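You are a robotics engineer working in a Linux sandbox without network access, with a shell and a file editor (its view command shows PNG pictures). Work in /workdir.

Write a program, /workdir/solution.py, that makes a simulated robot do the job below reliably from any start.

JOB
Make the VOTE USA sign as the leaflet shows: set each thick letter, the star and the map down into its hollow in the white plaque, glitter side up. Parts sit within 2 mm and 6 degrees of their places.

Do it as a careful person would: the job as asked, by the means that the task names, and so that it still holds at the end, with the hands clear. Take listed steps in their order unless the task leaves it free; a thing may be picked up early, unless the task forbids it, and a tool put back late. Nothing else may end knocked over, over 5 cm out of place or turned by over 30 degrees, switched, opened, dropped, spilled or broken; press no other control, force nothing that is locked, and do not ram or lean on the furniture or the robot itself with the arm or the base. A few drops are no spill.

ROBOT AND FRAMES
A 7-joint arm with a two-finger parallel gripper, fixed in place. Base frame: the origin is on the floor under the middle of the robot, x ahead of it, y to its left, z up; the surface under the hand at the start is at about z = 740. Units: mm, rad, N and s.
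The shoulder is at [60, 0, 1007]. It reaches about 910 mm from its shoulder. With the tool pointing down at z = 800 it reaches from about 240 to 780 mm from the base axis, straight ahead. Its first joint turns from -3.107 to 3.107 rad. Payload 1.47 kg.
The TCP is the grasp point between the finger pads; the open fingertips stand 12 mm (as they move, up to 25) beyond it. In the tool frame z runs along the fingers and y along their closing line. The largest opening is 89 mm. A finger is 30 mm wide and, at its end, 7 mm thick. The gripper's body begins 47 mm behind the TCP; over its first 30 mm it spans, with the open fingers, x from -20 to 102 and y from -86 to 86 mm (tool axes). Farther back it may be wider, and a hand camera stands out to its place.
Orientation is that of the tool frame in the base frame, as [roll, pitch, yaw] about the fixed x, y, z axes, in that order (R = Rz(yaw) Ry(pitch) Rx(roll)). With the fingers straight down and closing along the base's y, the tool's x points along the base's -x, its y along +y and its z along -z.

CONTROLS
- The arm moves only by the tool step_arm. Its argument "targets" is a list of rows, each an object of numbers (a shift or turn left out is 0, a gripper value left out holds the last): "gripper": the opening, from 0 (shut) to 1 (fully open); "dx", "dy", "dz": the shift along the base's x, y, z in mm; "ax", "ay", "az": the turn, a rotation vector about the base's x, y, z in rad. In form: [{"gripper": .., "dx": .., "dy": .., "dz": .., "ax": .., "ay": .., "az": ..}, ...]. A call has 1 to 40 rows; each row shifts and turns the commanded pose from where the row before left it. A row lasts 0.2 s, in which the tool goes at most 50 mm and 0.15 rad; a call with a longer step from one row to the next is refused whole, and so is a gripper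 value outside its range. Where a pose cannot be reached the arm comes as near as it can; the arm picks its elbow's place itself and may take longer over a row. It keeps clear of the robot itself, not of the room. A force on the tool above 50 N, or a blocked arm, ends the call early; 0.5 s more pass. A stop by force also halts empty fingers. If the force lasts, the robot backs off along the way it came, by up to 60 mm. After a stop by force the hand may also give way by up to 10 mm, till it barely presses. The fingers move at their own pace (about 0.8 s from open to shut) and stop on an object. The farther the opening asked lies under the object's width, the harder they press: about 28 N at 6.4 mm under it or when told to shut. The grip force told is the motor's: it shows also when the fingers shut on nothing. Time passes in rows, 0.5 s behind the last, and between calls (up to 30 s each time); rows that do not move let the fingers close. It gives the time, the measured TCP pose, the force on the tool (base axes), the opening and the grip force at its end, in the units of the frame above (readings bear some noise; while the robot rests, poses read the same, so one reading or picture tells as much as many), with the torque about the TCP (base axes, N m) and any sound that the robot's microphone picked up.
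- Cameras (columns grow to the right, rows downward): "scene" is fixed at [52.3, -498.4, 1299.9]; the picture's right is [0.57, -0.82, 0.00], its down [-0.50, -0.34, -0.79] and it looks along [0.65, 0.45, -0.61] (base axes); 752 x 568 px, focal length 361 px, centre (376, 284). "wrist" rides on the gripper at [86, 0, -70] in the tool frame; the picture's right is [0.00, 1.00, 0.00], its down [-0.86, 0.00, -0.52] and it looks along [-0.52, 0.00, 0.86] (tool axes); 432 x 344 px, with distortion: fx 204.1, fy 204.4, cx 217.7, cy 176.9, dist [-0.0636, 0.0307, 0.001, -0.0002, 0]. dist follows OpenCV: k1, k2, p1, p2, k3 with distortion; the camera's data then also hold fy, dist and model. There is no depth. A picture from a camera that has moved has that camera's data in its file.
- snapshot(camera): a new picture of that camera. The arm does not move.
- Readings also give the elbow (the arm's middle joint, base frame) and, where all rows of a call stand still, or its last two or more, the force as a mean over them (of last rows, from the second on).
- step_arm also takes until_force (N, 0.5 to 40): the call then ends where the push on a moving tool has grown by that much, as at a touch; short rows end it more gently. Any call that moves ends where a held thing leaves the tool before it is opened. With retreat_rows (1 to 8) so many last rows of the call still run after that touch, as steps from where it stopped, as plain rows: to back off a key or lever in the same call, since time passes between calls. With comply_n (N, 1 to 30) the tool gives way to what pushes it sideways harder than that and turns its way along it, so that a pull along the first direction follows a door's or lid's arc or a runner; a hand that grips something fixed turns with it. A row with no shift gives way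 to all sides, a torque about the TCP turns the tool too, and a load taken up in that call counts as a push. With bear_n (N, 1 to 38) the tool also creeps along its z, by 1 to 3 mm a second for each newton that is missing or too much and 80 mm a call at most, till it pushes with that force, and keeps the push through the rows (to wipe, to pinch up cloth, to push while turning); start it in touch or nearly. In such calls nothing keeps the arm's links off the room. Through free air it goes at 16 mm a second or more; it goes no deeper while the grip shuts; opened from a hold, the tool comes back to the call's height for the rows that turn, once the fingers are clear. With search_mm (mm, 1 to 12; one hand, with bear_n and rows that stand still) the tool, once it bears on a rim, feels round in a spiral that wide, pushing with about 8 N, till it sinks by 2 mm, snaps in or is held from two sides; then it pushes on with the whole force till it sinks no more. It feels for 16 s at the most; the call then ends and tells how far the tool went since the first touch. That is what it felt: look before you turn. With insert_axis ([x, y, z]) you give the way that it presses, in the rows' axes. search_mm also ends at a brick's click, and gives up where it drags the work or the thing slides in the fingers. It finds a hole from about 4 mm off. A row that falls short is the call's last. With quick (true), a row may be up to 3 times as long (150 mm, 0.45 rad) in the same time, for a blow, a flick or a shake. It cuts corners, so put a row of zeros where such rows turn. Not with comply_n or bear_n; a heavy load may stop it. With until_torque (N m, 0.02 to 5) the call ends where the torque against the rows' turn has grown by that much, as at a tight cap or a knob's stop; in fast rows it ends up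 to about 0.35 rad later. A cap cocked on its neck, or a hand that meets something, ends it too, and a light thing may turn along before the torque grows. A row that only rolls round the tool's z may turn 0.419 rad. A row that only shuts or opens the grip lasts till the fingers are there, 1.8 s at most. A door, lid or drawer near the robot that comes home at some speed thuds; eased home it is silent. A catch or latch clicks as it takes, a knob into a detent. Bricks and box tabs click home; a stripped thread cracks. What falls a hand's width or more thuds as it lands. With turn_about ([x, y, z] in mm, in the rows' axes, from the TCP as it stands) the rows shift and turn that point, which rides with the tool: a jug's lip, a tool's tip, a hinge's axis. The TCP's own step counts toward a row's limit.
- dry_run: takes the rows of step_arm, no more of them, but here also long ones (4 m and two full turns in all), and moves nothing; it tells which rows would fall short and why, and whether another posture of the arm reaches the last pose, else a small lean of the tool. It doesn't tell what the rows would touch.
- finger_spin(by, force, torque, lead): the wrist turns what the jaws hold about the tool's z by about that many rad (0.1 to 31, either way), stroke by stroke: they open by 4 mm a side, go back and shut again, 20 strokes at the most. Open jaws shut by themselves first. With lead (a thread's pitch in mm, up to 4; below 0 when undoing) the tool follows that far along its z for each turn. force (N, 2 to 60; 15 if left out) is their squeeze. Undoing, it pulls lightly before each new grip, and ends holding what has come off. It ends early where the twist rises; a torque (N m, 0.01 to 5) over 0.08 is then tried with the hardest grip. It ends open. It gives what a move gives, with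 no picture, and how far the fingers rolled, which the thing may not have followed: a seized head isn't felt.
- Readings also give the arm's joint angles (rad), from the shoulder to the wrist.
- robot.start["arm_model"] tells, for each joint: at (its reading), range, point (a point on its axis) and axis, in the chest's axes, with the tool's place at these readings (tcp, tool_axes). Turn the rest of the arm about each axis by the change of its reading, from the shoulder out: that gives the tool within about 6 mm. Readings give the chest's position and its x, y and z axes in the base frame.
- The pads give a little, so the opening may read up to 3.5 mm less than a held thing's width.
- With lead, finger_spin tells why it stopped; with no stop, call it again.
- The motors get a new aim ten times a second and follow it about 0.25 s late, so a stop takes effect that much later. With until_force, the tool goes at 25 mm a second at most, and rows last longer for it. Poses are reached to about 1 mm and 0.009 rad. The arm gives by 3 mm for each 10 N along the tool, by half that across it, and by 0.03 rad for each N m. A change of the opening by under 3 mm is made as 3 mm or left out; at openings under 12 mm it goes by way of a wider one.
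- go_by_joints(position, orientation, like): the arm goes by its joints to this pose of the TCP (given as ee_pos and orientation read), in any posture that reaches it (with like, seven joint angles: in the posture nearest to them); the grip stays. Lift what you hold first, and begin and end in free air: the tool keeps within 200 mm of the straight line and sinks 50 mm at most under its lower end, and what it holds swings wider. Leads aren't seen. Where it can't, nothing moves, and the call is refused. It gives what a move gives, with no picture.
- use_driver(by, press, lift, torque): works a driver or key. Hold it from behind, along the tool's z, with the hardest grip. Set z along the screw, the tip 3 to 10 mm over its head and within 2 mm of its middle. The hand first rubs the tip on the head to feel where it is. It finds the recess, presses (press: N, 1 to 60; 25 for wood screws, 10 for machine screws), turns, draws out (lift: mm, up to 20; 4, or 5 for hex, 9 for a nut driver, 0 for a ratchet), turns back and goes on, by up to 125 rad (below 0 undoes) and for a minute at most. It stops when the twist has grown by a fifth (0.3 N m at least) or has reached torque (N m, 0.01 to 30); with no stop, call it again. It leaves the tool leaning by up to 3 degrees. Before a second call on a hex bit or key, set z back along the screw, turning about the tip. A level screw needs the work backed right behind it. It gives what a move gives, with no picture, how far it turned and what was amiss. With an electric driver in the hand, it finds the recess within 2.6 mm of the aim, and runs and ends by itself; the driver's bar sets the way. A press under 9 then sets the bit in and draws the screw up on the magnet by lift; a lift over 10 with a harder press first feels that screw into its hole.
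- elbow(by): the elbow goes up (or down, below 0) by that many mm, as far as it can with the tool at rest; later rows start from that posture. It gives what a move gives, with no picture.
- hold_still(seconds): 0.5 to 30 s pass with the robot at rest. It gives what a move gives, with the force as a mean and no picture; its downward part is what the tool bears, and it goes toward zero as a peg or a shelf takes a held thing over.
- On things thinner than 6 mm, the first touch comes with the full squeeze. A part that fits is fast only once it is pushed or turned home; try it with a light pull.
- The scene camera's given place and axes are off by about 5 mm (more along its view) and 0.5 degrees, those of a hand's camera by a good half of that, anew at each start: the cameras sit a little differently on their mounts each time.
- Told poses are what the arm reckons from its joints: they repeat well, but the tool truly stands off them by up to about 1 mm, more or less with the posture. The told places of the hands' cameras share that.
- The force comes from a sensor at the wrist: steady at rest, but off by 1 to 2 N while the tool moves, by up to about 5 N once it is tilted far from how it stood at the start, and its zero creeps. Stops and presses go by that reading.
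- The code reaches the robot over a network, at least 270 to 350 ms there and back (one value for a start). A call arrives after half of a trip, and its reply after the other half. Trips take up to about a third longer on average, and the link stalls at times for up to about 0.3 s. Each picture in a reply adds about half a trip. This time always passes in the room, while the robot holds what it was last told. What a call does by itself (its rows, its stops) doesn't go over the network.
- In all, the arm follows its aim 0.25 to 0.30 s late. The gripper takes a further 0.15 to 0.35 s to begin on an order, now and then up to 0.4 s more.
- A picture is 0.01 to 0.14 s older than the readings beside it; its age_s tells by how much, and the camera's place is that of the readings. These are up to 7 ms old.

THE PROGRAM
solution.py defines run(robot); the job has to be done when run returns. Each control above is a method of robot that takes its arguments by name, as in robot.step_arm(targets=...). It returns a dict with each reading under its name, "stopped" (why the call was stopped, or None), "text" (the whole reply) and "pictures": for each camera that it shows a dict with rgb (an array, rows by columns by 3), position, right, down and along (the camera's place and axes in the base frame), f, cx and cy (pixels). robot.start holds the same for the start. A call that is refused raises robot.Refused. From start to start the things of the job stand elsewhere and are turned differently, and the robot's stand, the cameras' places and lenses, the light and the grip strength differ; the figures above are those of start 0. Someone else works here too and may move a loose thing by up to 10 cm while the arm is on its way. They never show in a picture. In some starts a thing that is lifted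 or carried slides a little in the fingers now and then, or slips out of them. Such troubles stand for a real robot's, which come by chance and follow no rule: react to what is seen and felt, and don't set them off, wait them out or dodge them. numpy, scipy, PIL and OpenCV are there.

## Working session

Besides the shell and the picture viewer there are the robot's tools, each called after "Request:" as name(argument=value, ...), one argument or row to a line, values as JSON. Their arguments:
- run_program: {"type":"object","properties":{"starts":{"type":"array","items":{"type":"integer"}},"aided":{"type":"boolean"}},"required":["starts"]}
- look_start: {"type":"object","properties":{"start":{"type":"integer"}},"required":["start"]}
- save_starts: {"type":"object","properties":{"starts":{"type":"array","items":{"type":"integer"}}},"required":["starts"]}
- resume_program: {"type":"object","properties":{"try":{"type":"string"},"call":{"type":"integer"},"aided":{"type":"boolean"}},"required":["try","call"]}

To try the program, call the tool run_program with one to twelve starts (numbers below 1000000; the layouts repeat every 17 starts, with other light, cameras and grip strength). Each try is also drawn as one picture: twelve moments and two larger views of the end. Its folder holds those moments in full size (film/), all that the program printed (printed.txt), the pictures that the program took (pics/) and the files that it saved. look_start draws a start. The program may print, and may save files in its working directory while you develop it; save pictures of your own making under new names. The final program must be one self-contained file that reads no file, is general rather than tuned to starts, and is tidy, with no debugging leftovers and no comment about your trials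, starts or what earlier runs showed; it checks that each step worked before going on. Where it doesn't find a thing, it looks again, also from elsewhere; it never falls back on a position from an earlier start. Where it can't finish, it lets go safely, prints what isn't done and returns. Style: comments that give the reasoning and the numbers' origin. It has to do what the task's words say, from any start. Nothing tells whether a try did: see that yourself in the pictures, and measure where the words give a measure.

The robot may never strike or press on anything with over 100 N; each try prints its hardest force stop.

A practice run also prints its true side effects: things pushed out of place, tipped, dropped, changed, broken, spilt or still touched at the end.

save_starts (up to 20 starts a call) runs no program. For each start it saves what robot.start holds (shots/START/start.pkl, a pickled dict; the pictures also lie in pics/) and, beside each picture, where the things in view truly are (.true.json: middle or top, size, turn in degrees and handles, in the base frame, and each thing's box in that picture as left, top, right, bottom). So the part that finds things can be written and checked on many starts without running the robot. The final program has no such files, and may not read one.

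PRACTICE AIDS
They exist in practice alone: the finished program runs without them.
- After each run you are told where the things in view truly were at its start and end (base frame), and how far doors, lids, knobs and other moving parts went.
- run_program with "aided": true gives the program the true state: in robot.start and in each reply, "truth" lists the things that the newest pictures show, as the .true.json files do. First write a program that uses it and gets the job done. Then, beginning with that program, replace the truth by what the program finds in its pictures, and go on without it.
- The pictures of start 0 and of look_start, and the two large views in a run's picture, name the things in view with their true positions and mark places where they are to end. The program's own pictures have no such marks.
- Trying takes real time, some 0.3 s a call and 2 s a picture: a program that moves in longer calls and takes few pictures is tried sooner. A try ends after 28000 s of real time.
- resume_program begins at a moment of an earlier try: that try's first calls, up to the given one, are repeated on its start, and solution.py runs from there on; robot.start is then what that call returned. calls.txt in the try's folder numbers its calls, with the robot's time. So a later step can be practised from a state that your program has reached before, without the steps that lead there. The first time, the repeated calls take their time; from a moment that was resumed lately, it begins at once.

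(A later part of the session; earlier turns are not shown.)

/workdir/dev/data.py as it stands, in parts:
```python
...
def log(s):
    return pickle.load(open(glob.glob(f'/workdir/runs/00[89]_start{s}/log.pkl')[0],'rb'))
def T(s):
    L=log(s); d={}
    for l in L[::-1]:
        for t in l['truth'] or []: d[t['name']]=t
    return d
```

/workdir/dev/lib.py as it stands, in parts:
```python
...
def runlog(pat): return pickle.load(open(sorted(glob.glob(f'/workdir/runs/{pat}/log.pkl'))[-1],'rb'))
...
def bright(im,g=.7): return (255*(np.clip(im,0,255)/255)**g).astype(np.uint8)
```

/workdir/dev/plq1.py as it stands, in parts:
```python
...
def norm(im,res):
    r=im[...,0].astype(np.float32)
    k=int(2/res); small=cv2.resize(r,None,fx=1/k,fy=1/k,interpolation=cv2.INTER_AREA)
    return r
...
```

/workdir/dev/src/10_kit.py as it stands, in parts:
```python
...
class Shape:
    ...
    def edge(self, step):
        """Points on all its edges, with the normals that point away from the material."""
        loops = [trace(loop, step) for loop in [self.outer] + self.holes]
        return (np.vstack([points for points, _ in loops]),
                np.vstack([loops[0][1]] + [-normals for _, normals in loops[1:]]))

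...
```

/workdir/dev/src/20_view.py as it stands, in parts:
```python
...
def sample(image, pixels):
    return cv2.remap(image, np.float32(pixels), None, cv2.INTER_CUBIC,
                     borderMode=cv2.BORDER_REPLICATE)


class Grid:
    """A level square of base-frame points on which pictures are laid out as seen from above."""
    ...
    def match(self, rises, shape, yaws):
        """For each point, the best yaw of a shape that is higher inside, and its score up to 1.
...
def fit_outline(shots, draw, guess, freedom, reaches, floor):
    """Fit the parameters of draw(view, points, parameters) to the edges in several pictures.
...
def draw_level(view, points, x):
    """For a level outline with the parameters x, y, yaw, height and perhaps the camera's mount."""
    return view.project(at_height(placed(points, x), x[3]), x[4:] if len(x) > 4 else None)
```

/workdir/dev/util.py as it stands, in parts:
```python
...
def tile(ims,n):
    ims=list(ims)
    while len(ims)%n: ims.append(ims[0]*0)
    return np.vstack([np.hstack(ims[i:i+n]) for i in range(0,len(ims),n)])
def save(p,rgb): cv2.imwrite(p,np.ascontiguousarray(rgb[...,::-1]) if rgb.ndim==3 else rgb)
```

```bash
cd /workdir; cat dev/src/70_arm.py dev/src/80_job.py dev/src/99_debug.py; cat dev/lib.py; cat dev/t8.py
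```

```text
# ---------------------------------------------------------------- the arm


class Arm:
    """Moves by tool poses. step_arm only takes steps from the last commanded pose, so that is kept."""

    def __init__(self, robot):
        self.robot, self.reading = robot, robot.start
        self.mount = np.zeros(6)
        # The last joint tells on which side of its stop the wrist is.
        self.aim = np.r_[0, 0, 0, bearing(self.position) - self.reading["joint angles"][6], 0]
        self.sync()
        told = robot.start["pictures"]["wrist"]["position"]
        self.camera = (np.asarray(told) - self.position) @ self.rotation

    @property
    def position(self):
        return np.array(self.reading["ee_pos"], float)

    @property
    def rotation(self):
        return Rotation.from_euler("xyz", self.reading["orientation"]).as_matrix()

    @property
    def opening(self):
        return self.reading["opening"]

    @property
    def pose(self):
        axes = self.rotation
        yaw = np.arctan2(axes[0, 1], -axes[1, 1])
        return np.r_[self.position, self.aim[3] + wrap(yaw - self.aim[3]), np.arcsin(axes[2, 0])]

    def sync(self):
        """After a stop the commanded pose is where the tool got to."""
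        self.aim, self.aim_axes = self.pose, self.rotation

    def move(self, goal, step=40.0, **options):
        """Go straight to a pose; False if the arm was stopped or fell short."""
        goal = np.array(goal, float)
        change = goal - self.aim
        count = int(max(np.linalg.norm(change[:3]) / step, np.linalg.norm(change[3:]) / 0.13)) + 1
        rows = []
        for pose in np.linspace(self.aim, goal, count + 1)[1:]:
            axes = tool_axes(pose)
            turn = Rotation.from_matrix(axes @ self.aim_axes.T).as_rotvec()
            rows.append(dict(zip(("dx", "dy", "dz", "ax", "ay", "az"),
                                 map(float, np.r_[pose[:3] - self.aim[:3], turn]))))
            self.aim, self.aim_axes = pose, axes
        rows.append({})  # the arm follows its aim late
        for first in range(0, len(rows), 40):
            self.reading = self.robot.step_arm(targets=rows[first:first + 40], **options)
            if self.reading["stopped"] or "out of reach" in self.reading["text"]:
                self.sync()
                return False
        return True

    def lift_to(self, z):
        return self.move(np.r_[self.aim[:2], z, self.aim[3:]], step=15)

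    def lower_to(self, z, force, step=2.0):
        """Go down gently; False if something was touched before."""
        return self.move(np.r_[self.aim[:2], z, self.aim[3:]], step=step, until_force=force)

    def settle(self, goal, tolerance):
        """Bring x, y and yaw as near to the goal as the readings allow.

        The joints move in steps worth up to a millimetre at the tool, so the aim is corrected by a
        little less than the miss, again and again, until one of the steps lands close.
        """
        for attempt in range(10):
            miss = (goal - self.pose) * [1, 1, 0, 1, 0]
            if np.linalg.norm(miss[:2]) < tolerance + 0.03 * attempt and abs(miss[3]) < 0.008:
                return True
            if not self.move(self.aim + 0.7 * miss):
                return False
        return True

    def open_to(self, opening):
        self.reading = self.robot.step_arm(targets=[{"gripper": float(min(opening / FULL_OPENING, 1))}])

    def look(self):
        picture = self.robot.snapshot(camera="wrist")["pictures"]["wrist"]
        return View(picture, self.mount, (self.position, self.rotation, self.opening))


# ---------------------------------------------------------------- the job

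SURE = 0.7  # share of an outline that has to lie on edges for a thing to count as recognised


class GiveUp(Exception):
    """The job cannot go on."""


class Job:
    def __init__(self, robot):
        self.robot, self.arm = robot, Arm(robot)
        self.room = None
        self.plaque, self.top = None, 740.0 + PLAQUE_HEIGHT  # the top is measured by touch later
        self.loose = {}  # part: its last Sighting
        self.seated = []
        self.held = None
        self.survey = []  # wide views of the table

    # ------------------------------------------------------------ getting about

    def travel(self, goal):
        """Go to a pose by a free way; False if there is none or the arm was stopped."""
        way = self.room.route(self.arm.aim, goal, self.arm.opening, self.held is not None)
        return way is not None and all(self.arm.move(pose) for pose in way)

    def hover(self, pose):
        return np.r_[pose[:2], self.room.z + HOVER, pose[3:]]

    def look_down(self, xy, height=HOVER, skip=0):
        """A view from as straight above a point as the room allows, or None."""
        target = np.r_[xy[:2], self.room.z + PART_HEIGHT]
        poses = self.room.viewpoints(target, height, self.arm.camera, self.arm.aim[3])
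        for pose in poses[skip::10][:4]:
            if self.travel(pose):
                return self.arm.look()
        return None

    def things(self, but=None):
        """What lies on the table, as (shape, pose, top)."""
        return ([(PLAQUE, self.plaque, self.top)]
                + [(part, self.home(part), self.seated_top) for part in self.seated if part is not but]
                + [(part, seen.pose, seen.top) for part, seen in self.loose.items() if part is not but])

    def home(self, part):
        return compose(self.plaque, part.home)

    @property
    def seated_top(self):
        return self.top - HOLLOW_DEPTH + PART_HEIGHT

    # ------------------------------------------------------------ learning the place

    def spot_plaque(self):
        """The plaque's rough pose. The arm may hide it from the fixed camera, so it turns and looks."""
        arm = self.arm
        scene = View(self.robot.start["pictures"]["scene"])
        for turn in (None, 1.3, 0, -1.3, -2.5, 2.5):
            if turn is not None:
                arm.move(np.r_[arm.aim[:3], bearing(arm.aim) - turn, 0])
                scene = View(self.robot.snapshot(camera="scene")["pictures"]["scene"])
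            pose, score = max((spot_plaque(view, (350, 0), 550, self.top) for view in (scene, arm.look())),
                              key=lambda found: found[1])
            if score > 0.4:
                return pose
        raise GiveUp("the plaque was not found")

    def circle_plaque(self):
        """Views from high above the plaque, all round; they give its pose and a first calibration."""
        arm = self.arm
        high = self.top + 285  # the fingertips pass over the leaflet
        arm.lift_to(max(high, arm.aim[2]))
        for _ in range(3):
            outward = bearing(self.plaque)
            spot = np.r_[self.plaque[:2] - 30 * unit(outward), high]
            side = np.sign(bearing(arm.aim) - arm.aim[3]) or 1
            views = []
            for turn in (2.4, 1.4, 0.45, -0.45, -1.4, -2.4):
                arm.move(np.r_[spot, outward - side * turn, 0])
                if not views:
                    arm.reading = self.robot.elbow(by=300)
                views.append(arm.look())
            self.plaque, _ = spot_plaque(views[-1], self.plaque, 130, self.top)
            plaque, _, mount, shares = calibrate(views, self.plaque, self.top, arm.mount, (10, 6, 3, 2))
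            if shares.min() > 0.6:  # otherwise it was moved between the views
                self.plaque, arm.mount = plaque, mount
                for view in views:
                    view.set_mount(mount)
                return views
        raise GiveUp("the plaque could not be measured")

    def measure_room(self, views):
        """Find the table's front, then go along it, looking ahead, to its end; then the leaflet."""
        arm, z = self.arm, self.top - PLAQUE_HEIGHT
        front = find_front(views, self.plaque, z)
        if front is None:
            raise GiveUp("the table's edge was not found")
        end, u, along = None, 0.0, []
        for _ in range(4):
            for turn in (-0.35, 0.35):  # two views, so that the fingers hide nothing in both
                pose = unwound(np.r_[placed([u, 130], front), arm.aim[2], front[2] + np.pi + turn, 0])
                pose[3] = bearing(pose) + np.clip(pose[3] - bearing(pose), -2.4, 2.4)
                if reachable(pose):
                    arm.move(pose)
                    along.append(arm.look())
            end = find_end(views + along, front, self.plaque, z)
            room_left = 350 if end is None else local(end[:2], front)[0] - u
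            if room_left < 280:
                break
            u += room_left - 230
        if end is None:
            end = compose(front, [u + 230, 0, 0])  # the table goes on farther than the arm can reach
        self.room = Room(end, z, find_leaflet(views + along, end, z))

    def touch_plaque(self):
        """Feel the plaque's height, on the bare strip between its two rows."""
        arm = self.arm
        poses = unwound([np.r_[placed([x, 0], self.plaque), self.top + 25, self.plaque[2] + turn, 0]
                         for x in (-20, -70, 30) for turn in np.radians(np.arange(0, 360, 30))])
        poses = poses[reachable(poses) & (self.room.clearance(poses, FULL_OPENING) > MARGIN)]
        for pose in poses[np.argsort(abs(poses[:, 3] - arm.aim[3]))][:3]:
            if not self.travel(self.hover(pose)):
                continue
            arm.open_to(0)
            arm.lift_to(self.top + fingertip(0) + 10)
            touched = not arm.lower_to(self.top + fingertip(0) - 10, 3, step=1)
            top = arm.position[2] - fingertip(0)
            arm.lift_to(self.room.z + HOVER)
            arm.open_to(FULL_OPENING)
            if touched:
                self.top, self.room.z = top, top - PLAQUE_HEIGHT
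                return
        raise GiveUp("the plaque could not be touched")

    def refine_camera(self, high_views):
        """Add close views of both ends of the plaque, from either side, to the calibration."""
        arm, views = self.arm, []
        for turn, x in ((1.5, -60), (1.5, 60), (0, 0), (-1.5, 60), (-1.5, -60)):
            pose = np.r_[placed([x, 0], self.plaque), self.room.z + 110, 0, 0]
            pose[3] = bearing(pose) + turn * np.sign(high_views[-1].hand[1][1, 0] or 1)
            if reachable(pose) and self.room.clearance(pose, FULL_OPENING) > MARGIN and self.travel(pose):
                views.append(arm.look())
        plaque, _, mount, shares = calibrate(high_views + views, self.plaque, self.top, arm.mount, (5, 3, 2, 2))
        if len(views) < 2 or shares.min() < 0.6:
            return False
        self.plaque, arm.mount = plaque, mount
        return True

    def learn_place(self):
        self.plaque = self.spot_plaque()
        for _ in range(3):
            views = self.circle_plaque()
            self.measure_room(views)
            self.touch_plaque()
            if self.refine_camera(views):
                return
        raise GiveUp("the camera could not be calibrated")

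    # ------------------------------------------------------------ keeping track of things

    def track_plaque(self, view):
        """Measure the plaque anew in this view; if it has been moved, find it. False if that fails."""
        empty = [part for part in PARTS if part not in self.seated]
        pose, top, (seen, matched) = fit_plaque([view], self.plaque, self.top, empty)
        if matched < 0.5 * seen or seen < 40:
            pose, _ = spot_plaque(view, self.plaque, 130, self.top)
            pose, top, (seen, matched) = fit_plaque([view], pose, self.top, empty)
        if matched < 0.5 * seen or seen < 40:
            return False
        self.plaque = pose
        return True

    def recognise(self, view, xy, half=60):
        """Bring the loose parts round a point up to date from a close view."""
        parts = [part for part in PARTS if part not in self.seated and part is not self.held]
        top = self.room.z + PART_HEIGHT
        grid, matches = match_parts(view, parts, xy, half, top, 1.0)
        found = []
        for part, match in matches.items():
            pose, score = grid.peak(*match)
            if score > 0.3 and PLAQUE.distance(pose[None], self.plaque)[0] > 0:
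                found.append((part, fit_part([view], part, pose, top)))
        for part in parts:
            if part in self.loose and np.linalg.norm(self.loose[part].pose[:2] - xy[:2]) < half / 2:
                del self.loose[part]
        taken = []
        for part, seen in sorted(found, key=lambda pair: -pair[1].share):
            if seen.share > SURE and all(np.linalg.norm(seen.pose[:2] - other) > 22 for other in taken):
                self.loose[part] = seen
                taken.append(seen.pose[:2])
        return found

    def candidates(self, view, xy):
        """Places in a wide view where a part may lie that is not accounted for, the likeliest first."""
        missing = [part for part in PARTS if part not in self.seated and part not in self.loose]
        grid, matches = match_parts(view, missing, xy, 150, self.room.z + PART_HEIGHT, 1.5)
        score = np.max([score + (0 if part.gold else 0.2) for part, (score, _) in matches.items()], 0)
        score *= (self.room.inset(grid.xy) > 0) & (self.room.gap(grid.points) > 5)
        for shape, pose, _ in self.things():
            score *= shape.distance(grid.points, pose) > 8
        places = []
        while score.max() > 0.55:
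            place, _ = grid.peak(score, score)
            places.append(place[:2])
            score *= np.linalg.norm(grid.xy - place[:2], axis=-1) > 35
        return places

    def search(self, wanted):
        """Look over the table, and closely at whatever may be a part, until the wanted ones are found."""
        start = local(self.plaque[:2], self.room.table)[0] - 250
        spots = [(u, v) for row, u in enumerate(np.arange(-90, start, -170))
                 for v in ((90, 230, 370) if row == 0 else (220, 80) if row % 2 else (80, 220))]
        self.survey = []
        for spot in placed(np.array(spots, float), self.room.table):
            if all(part in self.loose for part in wanted):
                return
            view = self.look_down(spot, 170)
            if view is None:
                continue
            self.survey.append(view)
            for place in self.candidates(view, spot):
                if all(np.linalg.norm(seen.pose[:2] - place) > 20 for seen in self.loose.values()):
                    close = self.look_down(place)
                    if close is not None:
                        self.recognise(close, place)

    def locate(self, part):
        """A fresh view from above in which the part is recognised, or None."""
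        for _ in range(3):
            if part not in self.loose:
                self.search([part])
            if part not in self.loose:
                return None
            xy = self.loose.pop(part).pose[:2]
            view = self.look_down(xy)
            if view is not None:
                self.recognise(view, xy)
            if part in self.loose and np.linalg.norm(self.loose[part].pose[:2] - xy) < 15:
                return view
        return None

    # ------------------------------------------------------------ choosing grips

    def grip_costs(self, part, grips, pose, underside, slack, things):
        """Tool poses for these grips on a part at this pose, and how awkward each is (inf: impossible)."""
        poses = tool_for(grips.tool, pose, underside)
        openings = grips.width + 2 * slack
        room = self.room.clearance(poses, openings.max())
        cost = np.full(len(poses), np.inf)
        good = reachable(poses) & (room > MARGIN / 2) & (openings < FULL_OPENING)
        fingers = finger_gap(poses[good], openings[good], things)
        cost[good] = np.where(fingers > 2, 4 / np.maximum(fingers, 1) + 15 / room[good], np.inf)
        return poses, cost

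    def setting_grip(self, part, seen):
        """The best grip by which a part can be taken where it lies and set into its hollow:
        (cost, tool pose here, width, yaw of the part against its hollow), or None."""
        grips = grips_of(part, SETTING_TILTS, SETTING_TIPS)
        grips = Grip(*(column[grips.firmness > 3] for column in grips))
        others = self.things(but=part)
        poses, here = self.grip_costs(part, grips, seen.pose, seen.top - PART_HEIGHT, SLACK, others)
        here += 6 * abs(grips.tool[:, 4]) - 0.4 * grips.firmness + 0.03 * grips.width
        best = None
        for twist in np.arange(part.symmetry) * 2 * np.pi / part.symmetry:
            _, there = self.grip_costs(part, grips, self.home(part) + [0, 0, twist], self.top - HOLLOW_DEPTH,
                                       3.0, others)
            # Across the part's height the fingers come to stand in the free strips beside its row.
            cost = here + there + 2 * abs(np.sin(grips.tool[:, 3] + twist))
            k = np.argmin(cost)
            if cost[k] < (best[0] if best else np.inf):
                best = cost[k], poses[k], grips.width[k], twist
        return best

    # ------------------------------------------------------------ handling

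    def pick(self, part, top_view, pose, width):
        """Take a part with the tool at this pose. Gives its pose in the tool's level frame and the
        height of its top over the TCP, or None if it is not where it was or was not caught."""
        arm, seen = self.arm, self.loose[part]
        if not self.travel(self.hover(pose)):
            return None
        arm.open_to(width + 2 * SLACK)
        if not self.still_there(part, top_view):
            arm.open_to(FULL_OPENING)
            return None
        arm.lift_to(pose[2] + 20)
        arm.settle(pose, 0.5)
        if not arm.lower_to(pose[2], 4) or not self.still_there(part, top_view):
            self.let_go(arm.opening)
            return None
        seen = self.loose[part]
        arm.open_to(0)
        if abs(arm.opening + 1.5 - width) > 4:
            self.let_go(width + 2 * SLACK)
            return None
        self.held = part
        del self.loose[part]
        tool = arm.pose
        held = fit_part([arm.look()], part, seen.pose, seen.top)
        return relative(held.pose, tool[[0, 1, 3]]), seen.top - tool[2]

    def still_there(self, part, top_view):
        """Whether a new view shows the part where the view from above did; the two give its height."""
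        before = self.loose[part]
        seen = fit_part([top_view, self.arm.look()], part, before.pose, before.top, play=0.3)
        if seen.share < 0.4 or np.linalg.norm(seen.pose[:2] - before.pose[:2]) > 1.5:
            return False
        self.loose[part] = seen
        return True

    def let_go(self, opening):
        self.held = None
        self.arm.open_to(opening)
        self.arm.lift_to(self.room.z + HOVER)
        self.arm.open_to(FULL_OPENING)

    def tool_at(self, pose, in_hand, top, over):
        """The tool pose that brings a held part to this pose, with its top at this height."""
        level = compose(pose, relative(np.zeros(3), in_hand))
        return unwound(np.r_[level[:2], top - over, level[2], self.arm.aim[4]])

    def insert(self, part, in_hand, over, width, twist):
        arm = self.arm
        arm.lift_to(self.room.z + HOVER)
        goal = self.tool_at(self.home(part) + [0, 0, twist], in_hand, self.seated_top, over)
        self.travel(self.hover(goal))
        view = arm.look()
        self.track_plaque(view)
        held = fit_part([view], part, compose(arm.pose[[0, 1, 3]], in_hand), arm.pose[2] + over)
        now = relative(held.pose, arm.pose[[0, 1, 3]])
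        note("held", part.name, now - in_hand, held.share)
        goal = self.tool_at(self.home(part) + [0, 0, twist], now, self.seated_top, over)
        arm.move(np.r_[goal[:2], goal[2] + HOLLOW_DEPTH + 13, goal[3:]])
        arm.lower_to(goal[2] + HOLLOW_DEPTH + 1.5, 4)
        arm.settle(goal, 0.25)
        note("settled", arm.pose - goal)
        arm.lower_to(goal[2] - 2, 4, step=1)
        note("down", arm.pose - goal, arm.reading["force"])
        if arm.pose[2] - goal[2] > 2:
            arm.reading = self.robot.step_arm(targets=[{}] * 3, bear_n=8, search_mm=3)
            arm.sync()
            note("search", arm.pose - goal, arm.reading["force"], arm.reading["text"].split("\n")[-3:], arm.reading["stopped"])
        self.held = None
        arm.open_to(width + 6)
        arm.lift_to(self.room.z + HOVER)
        seen = fit_part([arm.look()], part, self.home(part) + [0, 0, twist], self.seated_top)
        note("seated", relative(seen.pose, self.home(part)), seen.share)
        arm.open_to(FULL_OPENING)
        self.seated.append(part)

    def run(self):
        self.learn_place()
        self.search(PARTS)
        for part in PARTS:
            for _ in range(3):
                view = self.locate(part)
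                grip = view and self.setting_grip(part, self.loose[part])
                note(part.name, self.loose.get(part), grip)
                if not grip:
                    break
                _, pose, width, twist = grip
                hold = self.pick(part, view, pose, width)
                if hold:
                    self.insert(part, *hold, width, twist)
                    break


def run(robot):
    Job(robot).run()

import pickle, time, sys, traceback, inspect
np.set_printoptions(suppress=True, precision=2, linewidth=200)
LOG=[]; OUT=open('notes.txt','w'); CTX={}
def note(*a):
    j=CTX.get('job')
    print('%5.0f'%(j.arm.reading['time'] if j else 0),*[round(float(x),2) if isinstance(x,(float,np.floating)) else x for x in a],file=OUT,flush=True)
_look=Arm.look
def look(self):
    r=self.robot.snapshot(camera='wrist'); j=CTX['job']
    tag='/'.join(f.function for f in inspect.stack()[1:4])
    LOG.append(dict(tag=tag,pic=r['pictures']['wrist'],truth=r.get('truth'),mount=self.mount,r={k:v for k,v in self.reading.items() if k not in('pictures','truth')},held=j.held and j.held.name,top=j.top,plaque=j.plaque,seated=[p.name for p in j.seated],loose={p.name:tuple(s) for p,s in j.loose.items()}))
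    note('#%d'%(len(LOG)-1),tag,self.pose)
    return View(r['pictures']['wrist'], self.mount, (self.position, self.rotation, self.opening))
Arm.look=look
_move=Arm.move
def move(self,goal,*a,**k):
    ok=_move(self,goal,*a,**k)
    if not ok: note('   stop',inspect.stack()[1].function,inspect.stack()[2].function,self.pose-goal,self.reading['force'],self.reading['stopped'],'reach' if 'out of reach' in self.reading['text'] else '')
    return ok
Arm.move=move
def spy(name,show=lambda r:r):
    f=getattr(Job,name)
    def g(self,*a,**k):
        r=f(self,*a,**k); note('  ',name,[x.name for x in a if isinstance(x,Part)],show(r)); return r
    setattr(Job,name,g)
spy('recognise',lambda r:[(p.name,round(float(s.share),2)) for p,s in sorted(r or [],key=lambda x:-x[1].share)[:4]]); spy('candidates',len); spy('still_there'); spy('pick'); spy('track_plaque')
_init=Job.__init__
def init(self,robot):
    _init(self,robot); CTX['job']=self
Job.__init__=init
_run=run
def run(robot):
    try: _run(robot)
    except Exception: traceback.print_exc(); traceback.print_exc(file=OUT)
    finally:
        j=CTX['job']; note('END',j.top,j.arm.mount,j.room and (j.room.table,j.room.leaflet),'cpu',time.process_time())
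        pickle.dump(LOG,open('log.pkl','wb'))
import glob,sys,time,pickle
sys.path.insert(0,'/workdir/dev')
exec(''.join(open(f).read() for f in sorted(glob.glob('/workdir/dev/src/[0-8]*.py'))))
from util import tile,save,start
from data import log,T
np.set_printoptions(suppress=True,precision=2,linewidth=170)
def hand_of(r): return (np.array(r['ee_pos']),Rotation.from_euler('xyz',r['orientation']).as_matrix(),r['opening'])
def view_of(l,mount=np.zeros(6)):
    return View(l['pic'],mount if 'dist' in l['pic'] else np.zeros(6),hand_of(l['r']) if 'dist' in l['pic'] else None)
P={p.name:p for p in PARTS}
def pname(n): return n.split()[1].upper() if 'letter' in n else n.split()[2]
def tpose(t):
    p=np.r_[t['centre'][:2],np.radians(t['yaw'])]
    return compose(p,[0,-2.25,0]) if 'star' in t['name'] else p
def runlog(pat): return pickle.load(open(sorted(glob.glob(f'/workdir/runs/{pat}/log.pkl'))[-1],'rb'))
def V_(l): return view_of(l,l['mount'])
def bright(im,g=.7): return (255*(np.clip(im,0,255)/255)**g).astype(np.uint8)
from lib import *
import lib
def feat(view,part,pose,top,kind):
    px=view.project(at_height(placed(trace(part.outer,2)[0],pose),top)); lo=np.maximum(px.min(0).astype(int)-15,0); hi=px.max(0).astype(int)+15
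    gam=kind[1]; im=(view.rgb/255)**gam
    box=im[lo[1]:hi[1],lo[0]:hi[0]].reshape(-1,3)
    if part.gold:
        y=(im[...,0]+im[...,1])/2; k=np.percentile((box[:,0]+box[:,1]+.002)/2/(box[:,2]+.001),30)
        f=y-k*kind[2]*im[...,2]
    else: f=im[...,0]*.5+im[...,1]*.5
    P,N=part.edge(1.); ins=np.median(sample(f,view.project(at_height(placed(P-2.5*N,pose),top))[None]))
    f=f/ins
    return np.minimum(f,kind[3]).astype(np.float32)
def fp(views,part,pose,top,kind,play=.01,reaches=(3,2,1.5)):
    points,normals=part.edge(1.)
    shots=[(v,part_contrast(v,part.gold) if kind[0]=='log' else feat(v,part,pose,top,kind),points,normals) for v in views]
    x,c=fit_outline(shots,draw_level,np.r_[pose,top],[20,20,.001 if part.name=='O' else 1,play],reaches,.06)
    return Sighting(x[:3],x[3],np.min(c[:,1]/np.maximum(c[:,0],len(points)/2)))
if __name__=='__main__':
  L=runlog('010_start12')
  for kind in [('log',),('g',1,1,9),('g',1,1,1.1),('l',2.2,1,9),('l',2.2,1,1.1),('l',2.2,.8,1.1),('l',2.2,1.1,1.1)]:
    R=[];S=[]
    for i,l in enumerate(L):
        if l['held'] and l['tag'].startswith('pick'):
            p=P[l['held']]; pose,top,_=L[i-1]['loose'][p.name]; top=756.1
            tool=lambda l:np.r_[l['r']['ee_pos'][:2],np.arctan2(*hand_of(l['r'])[1][[1,0],0])]
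            a=fp([V_(L[i-3])],p,pose,top,kind); b=fp([V_(L[i-3]),V_(L[i-1])],p,a.pose,top,kind,1)
            h=fp([V_(l)],p,b.pose,b.top,kind); r=relative(h.pose,tool(l))
            h2=fp([V_(L[i+1])],p,compose(tool(L[i+1]),r),b.top+L[i+1]['r']['ee_pos'][2]-l['r']['ee_pos'][2],kind); r2=relative(h2.pose,tool(L[i+1]))
            R.append([a.share,h.share,h2.share,b.top-top,r[1],np.degrees(wrap(r[2]*2)/2),r[0]-relative(b.pose,tool(l))[0],*(r2-r)[:2]])
    R=np.array(R); print(kind)
    for n,row in zip(['sh','shH','shP','dz','y','yaw','dx','hx','hy'],R.T):
        if n not in('shH',): print('   %4s'%n,row,end='\n' if n in('shP','y','dx','hy') else '')
```

View /workdir/start0/pics/000_scene.png

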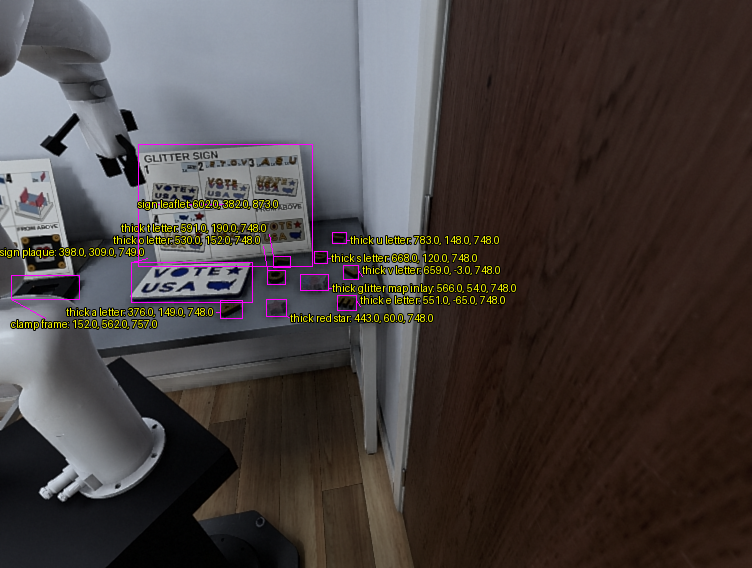

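```bash
cd /workdir; ls runs/010_start12 runs/010_start12/film | head -50; cat dev/util.py dev/data.py; cut -c1-170 runs/010_start12/notes.txt | sed -n 1,200p | grep -v '#' | head -120; cat runs/010_start12/printed.txt
```

```text
runs/010_start12:
calls.txt
film
film.png
log.pkl
notes.txt
pics
printed.txt
solution.py

runs/010_start12/film:
00_0s.png
01_28s.png
02_55s.png
03_95s.png
04_121s.png
05_156s.png
06_197s.png
07_245s.png
08_305s.png
09_429s.png
10_530s.png
11_621s.png
import numpy as np, cv2, json, pickle
def proj(c,P):
    P=np.asarray(P,float)-np.asarray(c['position'])
    x=P@np.asarray(c['right']); y=P@np.asarray(c['down']); z=P@np.asarray(c['along'])
    z=np.where(z>1,z,np.nan)
    x=x/z;y=y/z
    if 'dist' in c:
        k1,k2,p1,p2,k3=c['dist']; r2=x*x+y*y
        g=1+k1*r2+k2*r2*r2+k3*r2**3
        x,y=x*g+2*p1*x*y+p2*(r2+2*x*x), y*g+p1*(r2+2*y*y)+2*p2*x*y
    return np.stack([c['f']*x+c['cx'],c.get('fy',c['f'])*y+c['cy']],-1)
def rect(c,cx,cy,yaw,w,h,res,z,interp=cv2.INTER_CUBIC):
    u=(np.arange(int(w/res))+.5)*res-w/2; v=h/2-(np.arange(int(h/res))+.5)*res
    U,V=np.meshgrid(u,v); co,si=np.cos(yaw),np.sin(yaw)
    P=np.stack([cx+co*U-si*V,cy+si*U+co*V,np.full_like(U,z)],-1)
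    q=np.nan_to_num(proj(c,P),nan=-100).astype(np.float32)
    return cv2.remap(c['rgb'],q[...,0],q[...,1],interp)
def truth(s):
    T={}
    for c in ['scene','wrist']:
        for t in json.load(open(f'/workdir/shots/{s}/pics/000_{c}.true.json'))['things']: T[t['name']]=t
    return T
def start(s): return pickle.load(open(f'/workdir/shots/{s}/start.pkl','rb'))
def tile(ims,n):
    ims=list(ims)
    while len(ims)%n: ims.append(ims[0]*0)
    return np.vstack([np.hstack(ims[i:i+n]) for i in range(0,len(ims),n)])
def save(p,rgb): cv2.imwrite(p,np.ascontiguousarray(rgb[...,::-1]) if rgb.ndim==3 else rgb)
import glob,pickle,numpy as np
def log(s):
    return pickle.load(open(glob.glob(f'/workdir/runs/00[89]_start{s}/log.pkl')[0],'rb'))
def T(s):
    L=log(s); d={}
    for l in L[::-1]:
        for t in l['truth'] or []: d[t['name']]=t
    return d
   50    stop lower_to touch_plaque [ 0.61  0.5  10.13  0.    0.  ] [-0.5, 0.0, 0.8] stopped in row 12: the force on the tool changed by as much as was asked; the command
   73    candidates [] 9
   77    recognise [] [('S', 0.68), ('U', 0.33), ('O', 0.27), ('E', 0.26)]
   80    recognise [] [('U', 0.89), ('T', 0.54), ('S', 0.28), ('V', 0.25)]
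   83    recognise [] [('V', 0.82), ('T', 0.43), ('A', 0.32), ('S', 0.24)]
   86    recognise [] [('T', 0.83), ('U', 0.38), ('A', 0.33), ('V', 0.32)]
   89    recognise [] [('A', 0.73), ('V', 0.44), ('T', 0.41), ('E', 0.25)]
   92    recognise [] [('A', 0.84), ('U', 0.72), ('T', 0.51), ('V', 0.42)]
   95    recognise [] [('star', 0.82), ('E', 0.17), ('T', 0.17), ('map', 0.09)]
   99    recognise [] [('V', 0.81), ('O', 0.71), ('S', 0.46), ('A', 0.4)]
  102    recognise [] [('V', 0.97), ('U', 0.89), ('O', 0.73), ('S', 0.56)]
  105    candidates [] 3
  108    recognise [] [('E', 0.68), ('T', 0.53), ('U', 0.38), ('S', 0.37)]
  112    recognise [] [('V', 0.86), ('U', 0.84), ('T', 0.53), ('A', 0.43)]
  114    recognise [] [('A', 0.85), ('U', 0.71), ('T', 0.49), ('V', 0.41)]
  118    candidates [] 1
  121    recognise [] [('T', 0.5), ('E', 0.44), ('V', 0.36), ('S', 0.32)]
  125    candidates [] 6
  128    recognise [] [('E', 0.72), ('T', 0.53), ('U', 0.4), ('A', 0.34)]
  131    recognise [] [('V', 0.92), ('U', 0.9), ('O', 0.73), ('T', 0.48)]
  134    recognise [] [('O', 0.82), ('S', 0.56), ('U', 0.31), ('E', 0.27)]
  137    recognise [] [('T', 0.86), ('A', 0.72), ('U', 0.44), ('S', 0.26)]
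  140    recognise [] [('A', 0.88), ('U', 0.74), ('T', 0.51), ('S', 0.33)]
  143    recognise [] [('E', 0.8), ('T', 0.65), ('U', 0.39), ('S', 0.36)]
  147    candidates [] 3
  150    recognise [] [('O', 0.86), ('S', 0.53), ('U', 0.35), ('E', 0.3)]
  153    recognise [] [('V', 0.86), ('S', 0.72), ('T', 0.44), ('A', 0.42)]
  156    recognise [] [('V', 0.91), ('O', 0.75), ('S', 0.5), ('T', 0.43)]
  160    candidates [] 3
  164    recognise [] [('map', 0.78), ('A', 0.24), ('T', 0.24), ('star', 0.24)]
  166    recognise [] [('map', 0.5), ('star', 0.24), ('T', 0.24)]
  169    recognise [] [('T', 0.62), ('E', 0.33), ('V', 0.33), ('U', 0.29)]
  173    recognise [] [('V', 0.8), ('T', 0.41), ('A', 0.37), ('U', 0.27)]
  173 V Sighting(pose=array([ 340.07, -343.88,    1.03]), top=np.float64(756.1330416796721), share=np.float64(0.8011695906432749)) (np.float64(-0.9890616332340274), array
  178    still_there ['V'] False
  180    pick ['V'] None
  182    recognise [] [('V', 0.8), ('T', 0.41), ('A', 0.38), ('U', 0.29)]
  182 V Sighting(pose=array([ 339.98, -344.16,    1.04]), top=np.float64(756.1330515709881), share=np.float64(0.8011695906432749)) (np.float64(-0.9906818471357515), array
  186    still_there ['V'] False
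  189    pick ['V'] None
  191    recognise [] [('V', 0.77), ('T', 0.4), ('A', 0.39), ('U', 0.25)]
  191 V Sighting(pose=array([ 340.1 , -344.01,    1.04]), top=np.float64(756.1330442701261), share=np.float64(0.7719298245614035)) (np.float64(-0.9882754785560077), array
  197    still_there ['V'] True
  206    still_there ['V'] True
  208    pick ['V'] (array([ 0.57, -0.89, -0.02]), np.float64(-17.542831688828187))
  216    track_plaque [] True
  216 held V [-0.07  0.18  0.01] 0.75
  232 settled [-0.05 -0.36  8.62  0.    0.  ]
  234    stop lower_to insert [ 1.13 -0.01  6.72 -0.    0.  ] [-0.5, 0.1, 1.1] stopped in row 8: the force on the tool changed by as much as was asked; the commanded pose
  234 down [0.15 0.04 4.72 0.   0.  ] [-0.5, 0.1, 1.1]
  242 search [-2.95 -0.86 -1.18 -0.01 -0.  ] [-0.4, 0.1, 1.4] ['chest position: [0.0, -0.0, 1007.1]', 'chest axes: [[1.0, 0.0, 0.0], [0.0, 1.0, 0.0], [0.0, 0.0, 1.0]]', '
  245 seated [ 1.95 -1.67  0.02] 0.67
  250    recognise [] [('O', 0.78), ('S', 0.41), ('U', 0.29), ('E', 0.24)]
  250 O Sighting(pose=array([ 361.97, -260.49,   -0.  ]), top=np.float64(756.1331144536578), share=np.float64(0.7772511848341233)) (np.float64(-0.8767013261992144), array
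  255    still_there ['O'] True
  263    still_there ['O'] True
  266    pick ['O'] (array([0.3 , 0.23, 1.57]), np.float64(-16.137199916054783))
  274    track_plaque [] True
  274 held O [ 0.82 -0.3  -0.  ] 0.76
  282 settled [-0.16 -0.03  7.23 -0.    0.  ]
  286    stop lower_to insert [ 1.17 -0.96  1.33 -0.    0.  ] [-0.9, 0.2, 0.7] stopped in row 11: the force on the tool changed by as much as was asked; the commanded pos
  286 down [ 0.04  0.57 -0.67 -0.    0.  ] [-0.9, 0.2, 0.7]
  288 seated [-0.96 -0.13 -1.57] 0.58
  295    recognise [] [('T', 0.85), ('U', 0.39), ('A', 0.39), ('E', 0.36)]
  295 T Sighting(pose=array([ 484.59, -393.16,    4.2 ]), top=np.float64(756.1330366289991), share=np.float64(0.8513513513513513)) (np.float64(-0.9790575465831062), array
  303    still_there ['T'] True
  310    still_there ['T'] True
  312    pick ['T'] (array([ 0.05,  0.48, -0.02]), np.float64(-15.739388204037027))
  318    track_plaque [] True
  318 held T [ 1.51 -1.47  0.02] 0.58
  323 settled [-0.24 -0.13  8.33 -0.    0.  ]
  325    stop lower_to insert [ 0.02  0.04  9.73 -0.    0.  ] [-0.6, 0.0, 1.1] stopped in row 4: the force on the tool changed by as much as was asked; the commanded pose
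  325 down [0.26 0.07 7.73 0.   0.  ] [-0.6, 0.0, 1.1]
  332 search [-2.14 -2.33  1.53 -0.    0.  ] [-0.2, 0.2, 1.0] ['chest position: [0.0, -0.0, 1007.1]', 'chest axes: [[1.0, 0.0, 0.0], [0.0, 1.0, 0.0], [0.0, 0.0, 1.0]]', '
  335 seated [ 1.13 -1.75  0.02] 0.76
  340    recognise [] [('E', 0.72), ('U', 0.36), ('A', 0.34), ('S', 0.33)]
  340 E Sighting(pose=array([ 507.68, -289.23,    5.23]), top=np.float64(756.1330513665746), share=np.float64(0.7184466019417476)) (np.float64(-0.22409146075695185), arra
  344    still_there ['E'] True
  350    still_there ['E'] True
  352    pick ['E'] (array([-0.14,  0.1 ,  0.03]), np.float64(-16.156969932398738))
  357    track_plaque [] True
  357 held E [ 0.75  1.15 -0.06] 0.44
  362 settled [-0.06  0.14  7.91 -0.    0.  ]
  364    stop lower_to insert [ 0.04  0.1   7.71 -0.    0.  ] [-0.2, 0.0, 0.1] stopped in row 5: the force on the tool changed by as much as was asked; the commanded pose
  364 down [ 0.14 -0.06  5.71 -0.    0.  ] [-0.2, 0.0, 0.1]
  380 search [-7.96 -1.76  2.31 -0.04  0.02] [-0.1, 1.3, 0.5] ['chest position: [0.0, 0.1, 1007.1]', 'chest axes: [[1.0, 0.0001, 0.0], [-0.0001, 1.0, 0.0], [0.0, 0.0, 1.0
  384 seated [0.36 0.37 0.11] 0.17
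  388    recognise [] [('U', 0.77), ('S', 0.35), ('A', 0.21)]
  388 U Sighting(pose=array([ 409.91, -344.01,    4.75]), top=np.float64(756.1330026275795), share=np.float64(0.7684210526315789)) (np.float64(-1.002573524893772), array(
  393    still_there ['U'] True
  404    still_there ['U'] True
  407    pick ['U'] (array([-0.04,  0.69,  0.01]), np.float64(-16.659041570832073))
  412    track_plaque [] True
  412 held U [ 0.47  0.37 -0.02] 0.81
  422 settled [ 0.13  0.19  8.61 -0.01 -0.  ]
  424    stop lower_to insert [-0.63 -1.82  6.71 -0.    0.  ] [0.1, 0.5, -0.1] stopped in row 6: the force on the tool changed by as much as was asked; the commanded pose
  424 down [-0.07  0.19  4.71 -0.01  0.  ] [0.1, 0.5, -0.1]
  428 search [-4.17 -1.21 -2.69  0.    0.  ] [-5.3, 0.9, 9.3] ['chest axes: [[1.0, 0.0, 0.0002], [0.0, 1.0, 0.0], [-0.0002, 0.0, 1.0]]', 'stops so far: 1, the hardest at 
  433 seated [ 1.68 -4.1   0.01] 0.83
  438    recognise [] [('S', 0.62), ('star', 0.23), ('A', 0.2)]
  442    candidates [] 1
  444    recognise [] [('S', 0.65), ('A', 0.16)]
  447    candidates [] 0
  451    candidates [] 0
  454    candidates [] 0
  457    candidates [] 0
  460    candidates [] 0
  462    candidates [] 0
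  465    candidates [] 0
```

```bash
cd /workdir/dev; cat > t9.py <<'E'
from lib import *
L=runlog('010_start12')
ims=[]
for i,l in enumerate(L):
    if l['held'] in('T','E','star') and l['tag'].startswith('pick'):
        for j in (i-3,i-1,i,i+1):
            ims.append(bright(L[j]['pic']['rgb']))
save('a.png',tile(ims,4))
E
python3 t9.py
```

```text
(no output)
```

View /workdir/dev/a.png

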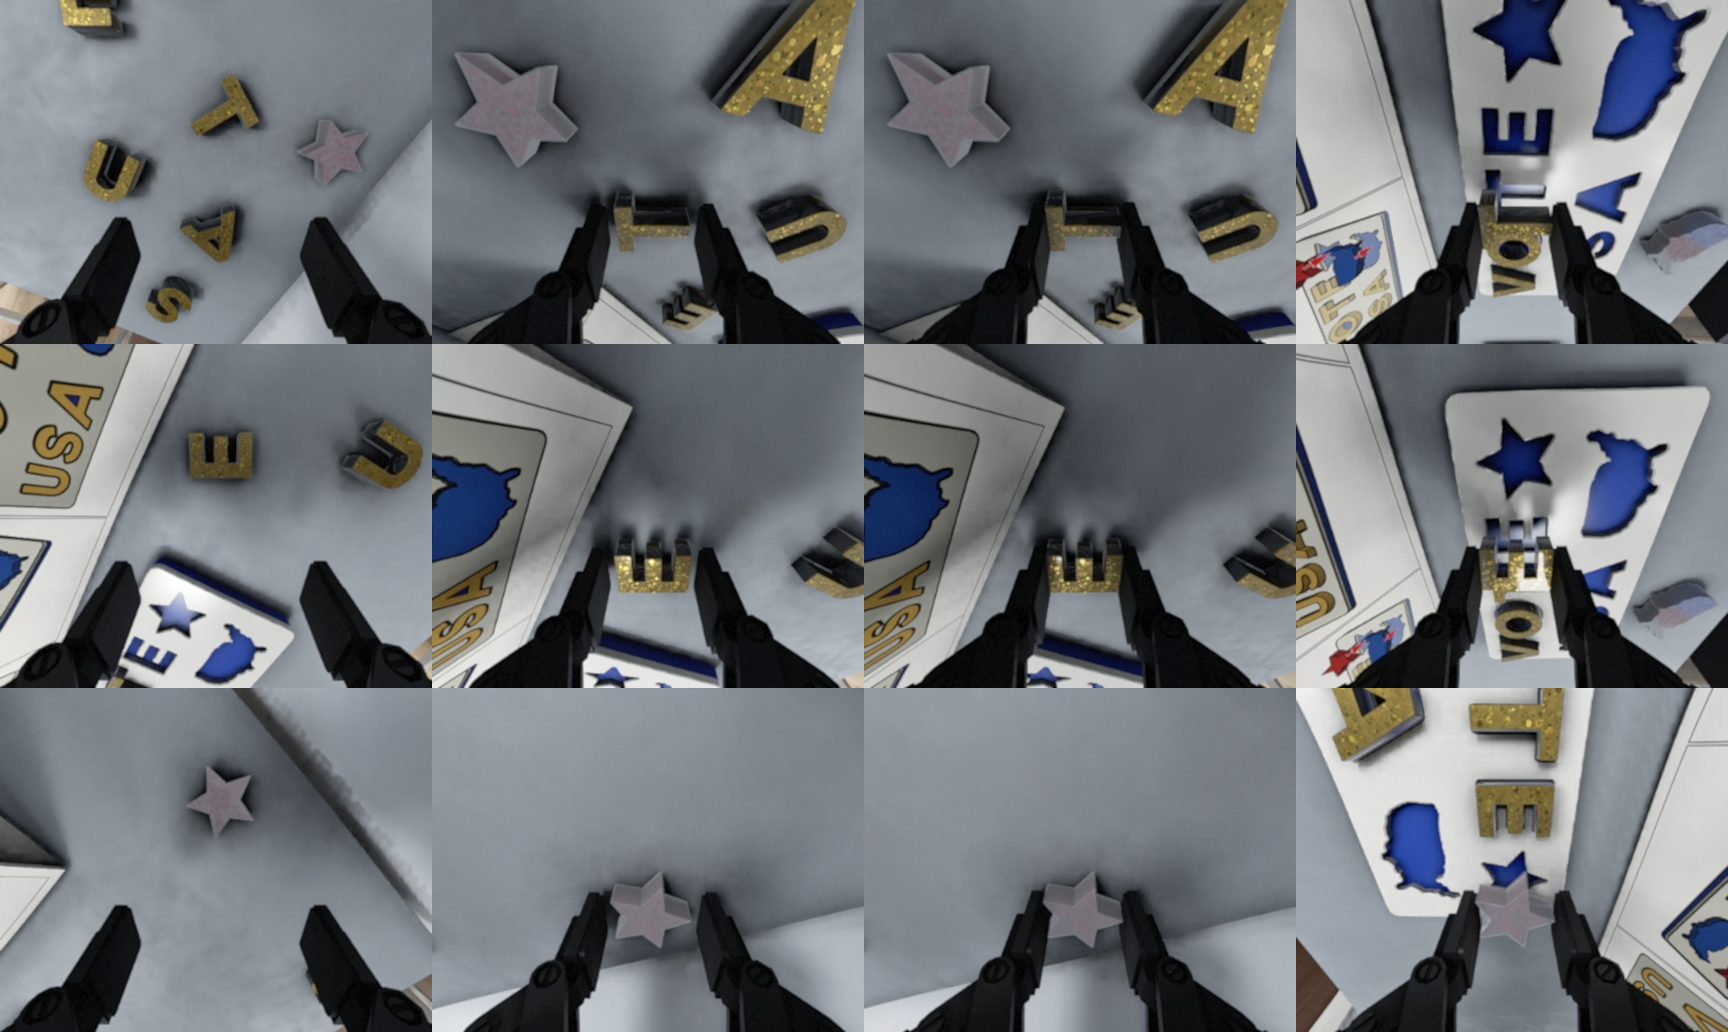

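```bash
cd /workdir/dev; cat > src/50_parts.py <<'E'


# ---------------------------------------------------------------- seeing parts

PART_STEP = 0.06  # the least step in face_image that counts as an edge

Sighting = collections.namedtuple("Sighting", "pose top share")


def part_contrast(view, gold):
    """An image that is high on a part's top. Ratios of colours take out the camera's colour cast.

    The star and the map are hardly more coloured than the table; they stand out by being brighter
    than their own sides and the shade round their feet.
    """
    r, g, b = np.log(view.rgb + 20).transpose(2, 0, 1)
    return r + g / 2 - b if gold else 2 * r - g


def match_parts(view, parts, centre, half, top, res):
    """For each part the grid, scores and yaws of Grid.match round this centre."""
    grid = Grid(centre, half + 40, res, top)
    rises = {gold: grid.rises(view, part_contrast(view, gold), 0.1)[0] for gold in (True, False)}
    near = np.linalg.norm(grid.xy - centre[:2], axis=-1) <= half
    matches = {}
    for part in parts:
        score, yaw = grid.match(rises[part.gold], part, np.radians(np.arange(0, 360 / part.symmetry, 6)))
        matches[part] = score * near, yaw
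    return grid, matches


def face_image(view, part, x):
    """Linear light that is 1 on the top of a part at x (see draw_level), with the sparkle cut off.

    For gold, so much blue is taken away that the grey table and the letter's sides go to zero.
    """
    light = (view.rgb / 255) ** 2.2
    image = light[..., :2].mean(-1)
    points, normals = part.edge(2.0)
    if part.gold:
        around = draw_level(view, np.vstack([points + k * normals for k in (3, 6, 9)]), x)[None]
        grey = np.median((sample(image, around) + 1e-3) / (sample(light[..., 2], around) + 1e-3))
        image = image - 1.1 * grey * light[..., 2]
    face = np.median(sample(image, draw_level(view, points - 2.5 * normals, x)[None]))
    return np.float32(np.minimum(image / max(face, 2e-3), 1.1))


def fit_part(views, part, pose, top, play=0.01, reaches=(4, 2, 1.5)):
    """Fit a part's top face. Its height may change by about play per pixel of error."""
    points, normals = part.edge(1.0)
    guess = np.r_[pose, top]
    shots = [(view, face_image(view, part, guess), points, normals) for view in views]
    turn = 0.001 if part.name == "O" else 1
    x, counts = fit_outline(shots, draw_level, guess, [20, 20, turn, play], reaches, PART_STEP)
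    return Sighting(x[:3], x[3], np.min(counts[:, 1] / np.maximum(counts[:, 0], len(points) / 2)))
E
cat > t10.py <<'E'
from lib import *
L=log(3)
for l in L: print(l.get('tag'),np.array(l['r']['ee_pos']),np.array(l['pic']['position']),'dist' in l['pic'])
c=pickle.load(open('cal.pkl','rb')); print(type(c), c[3] if not isinstance(c,dict) else c[3])
print(T(3)['thick v letter'])
E
python3 t10.py
```

```text
Traceback (most recent call last):
  File "/workdir/dev/t10.py", line 3, in <module>
    for l in L: print(l.get('tag'),np.array(l['r']['ee_pos']),np.array(l['pic']['position']),'dist' in l['pic'])
                                            ~^^^^^
KeyError: 'r'
```

```bash
cd /workdir/dev; cat > t10.py <<'E'
from lib import *
L=log(3)
for l in L: print(l.get('tag'),np.array(l['pic']['position']),np.array(l['pic']['along']),'dist' in l['pic'])
c=pickle.load(open('cal.pkl','rb')); print(type(c), c[3])
print(T(3)['thick v letter'])
E
python3 t10.py
```

```text
start [  52.7  649.4 1299.8] [ 0.77 -0.17 -0.61] False
high [ 232.3  423.5 1109.2] [ 0.47  0.21 -0.85] True
high [ 252.6  522.3 1109.6] [ 0.35 -0.38 -0.85] True
high [ 352.7  534.1 1109.2] [-0.25 -0.45 -0.86] True
high [ 395.8  443.2 1110.1] [-0.51  0.09 -0.86] True
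high [ 322.9  373.8 1109.6] [-0.07  0.51 -0.86] True
low [387.3 416.6 948.7] [-0.45  0.25 -0.86] True
low [348.1 438.2 962. ] [-0.04  0.02 -1.  ] True
low [354.  534.  949.4] [-0.25 -0.45 -0.86] True
low [274.7 479.  961.8] [ 0.04 -0.02 -1.  ] True
low [235.6 500.1 949.2] [ 0.45 -0.25 -0.86] True
scene [  52.7  649.4 1299.8] [ 0.77 -0.17 -0.61] False
<class 'dict'> (array([326.89, 484.25,   5.42]), np.float64(757.6000454732823), array([-0.34,  0.9 ,  3.4 , -0.28, -0.08, -0.05]), array([-0.39,  1.3 ,  3.55, -0.06, -0.06, -0.03]))
{'name': 'thick v letter', 'centre': [679.0, 193.0, 748.0], 'size': [39.0, 40.0, 16.0], 'yaw': -15.0, 'tilt': 0, 'foot_top_z': [740.0, 756.0]}
```

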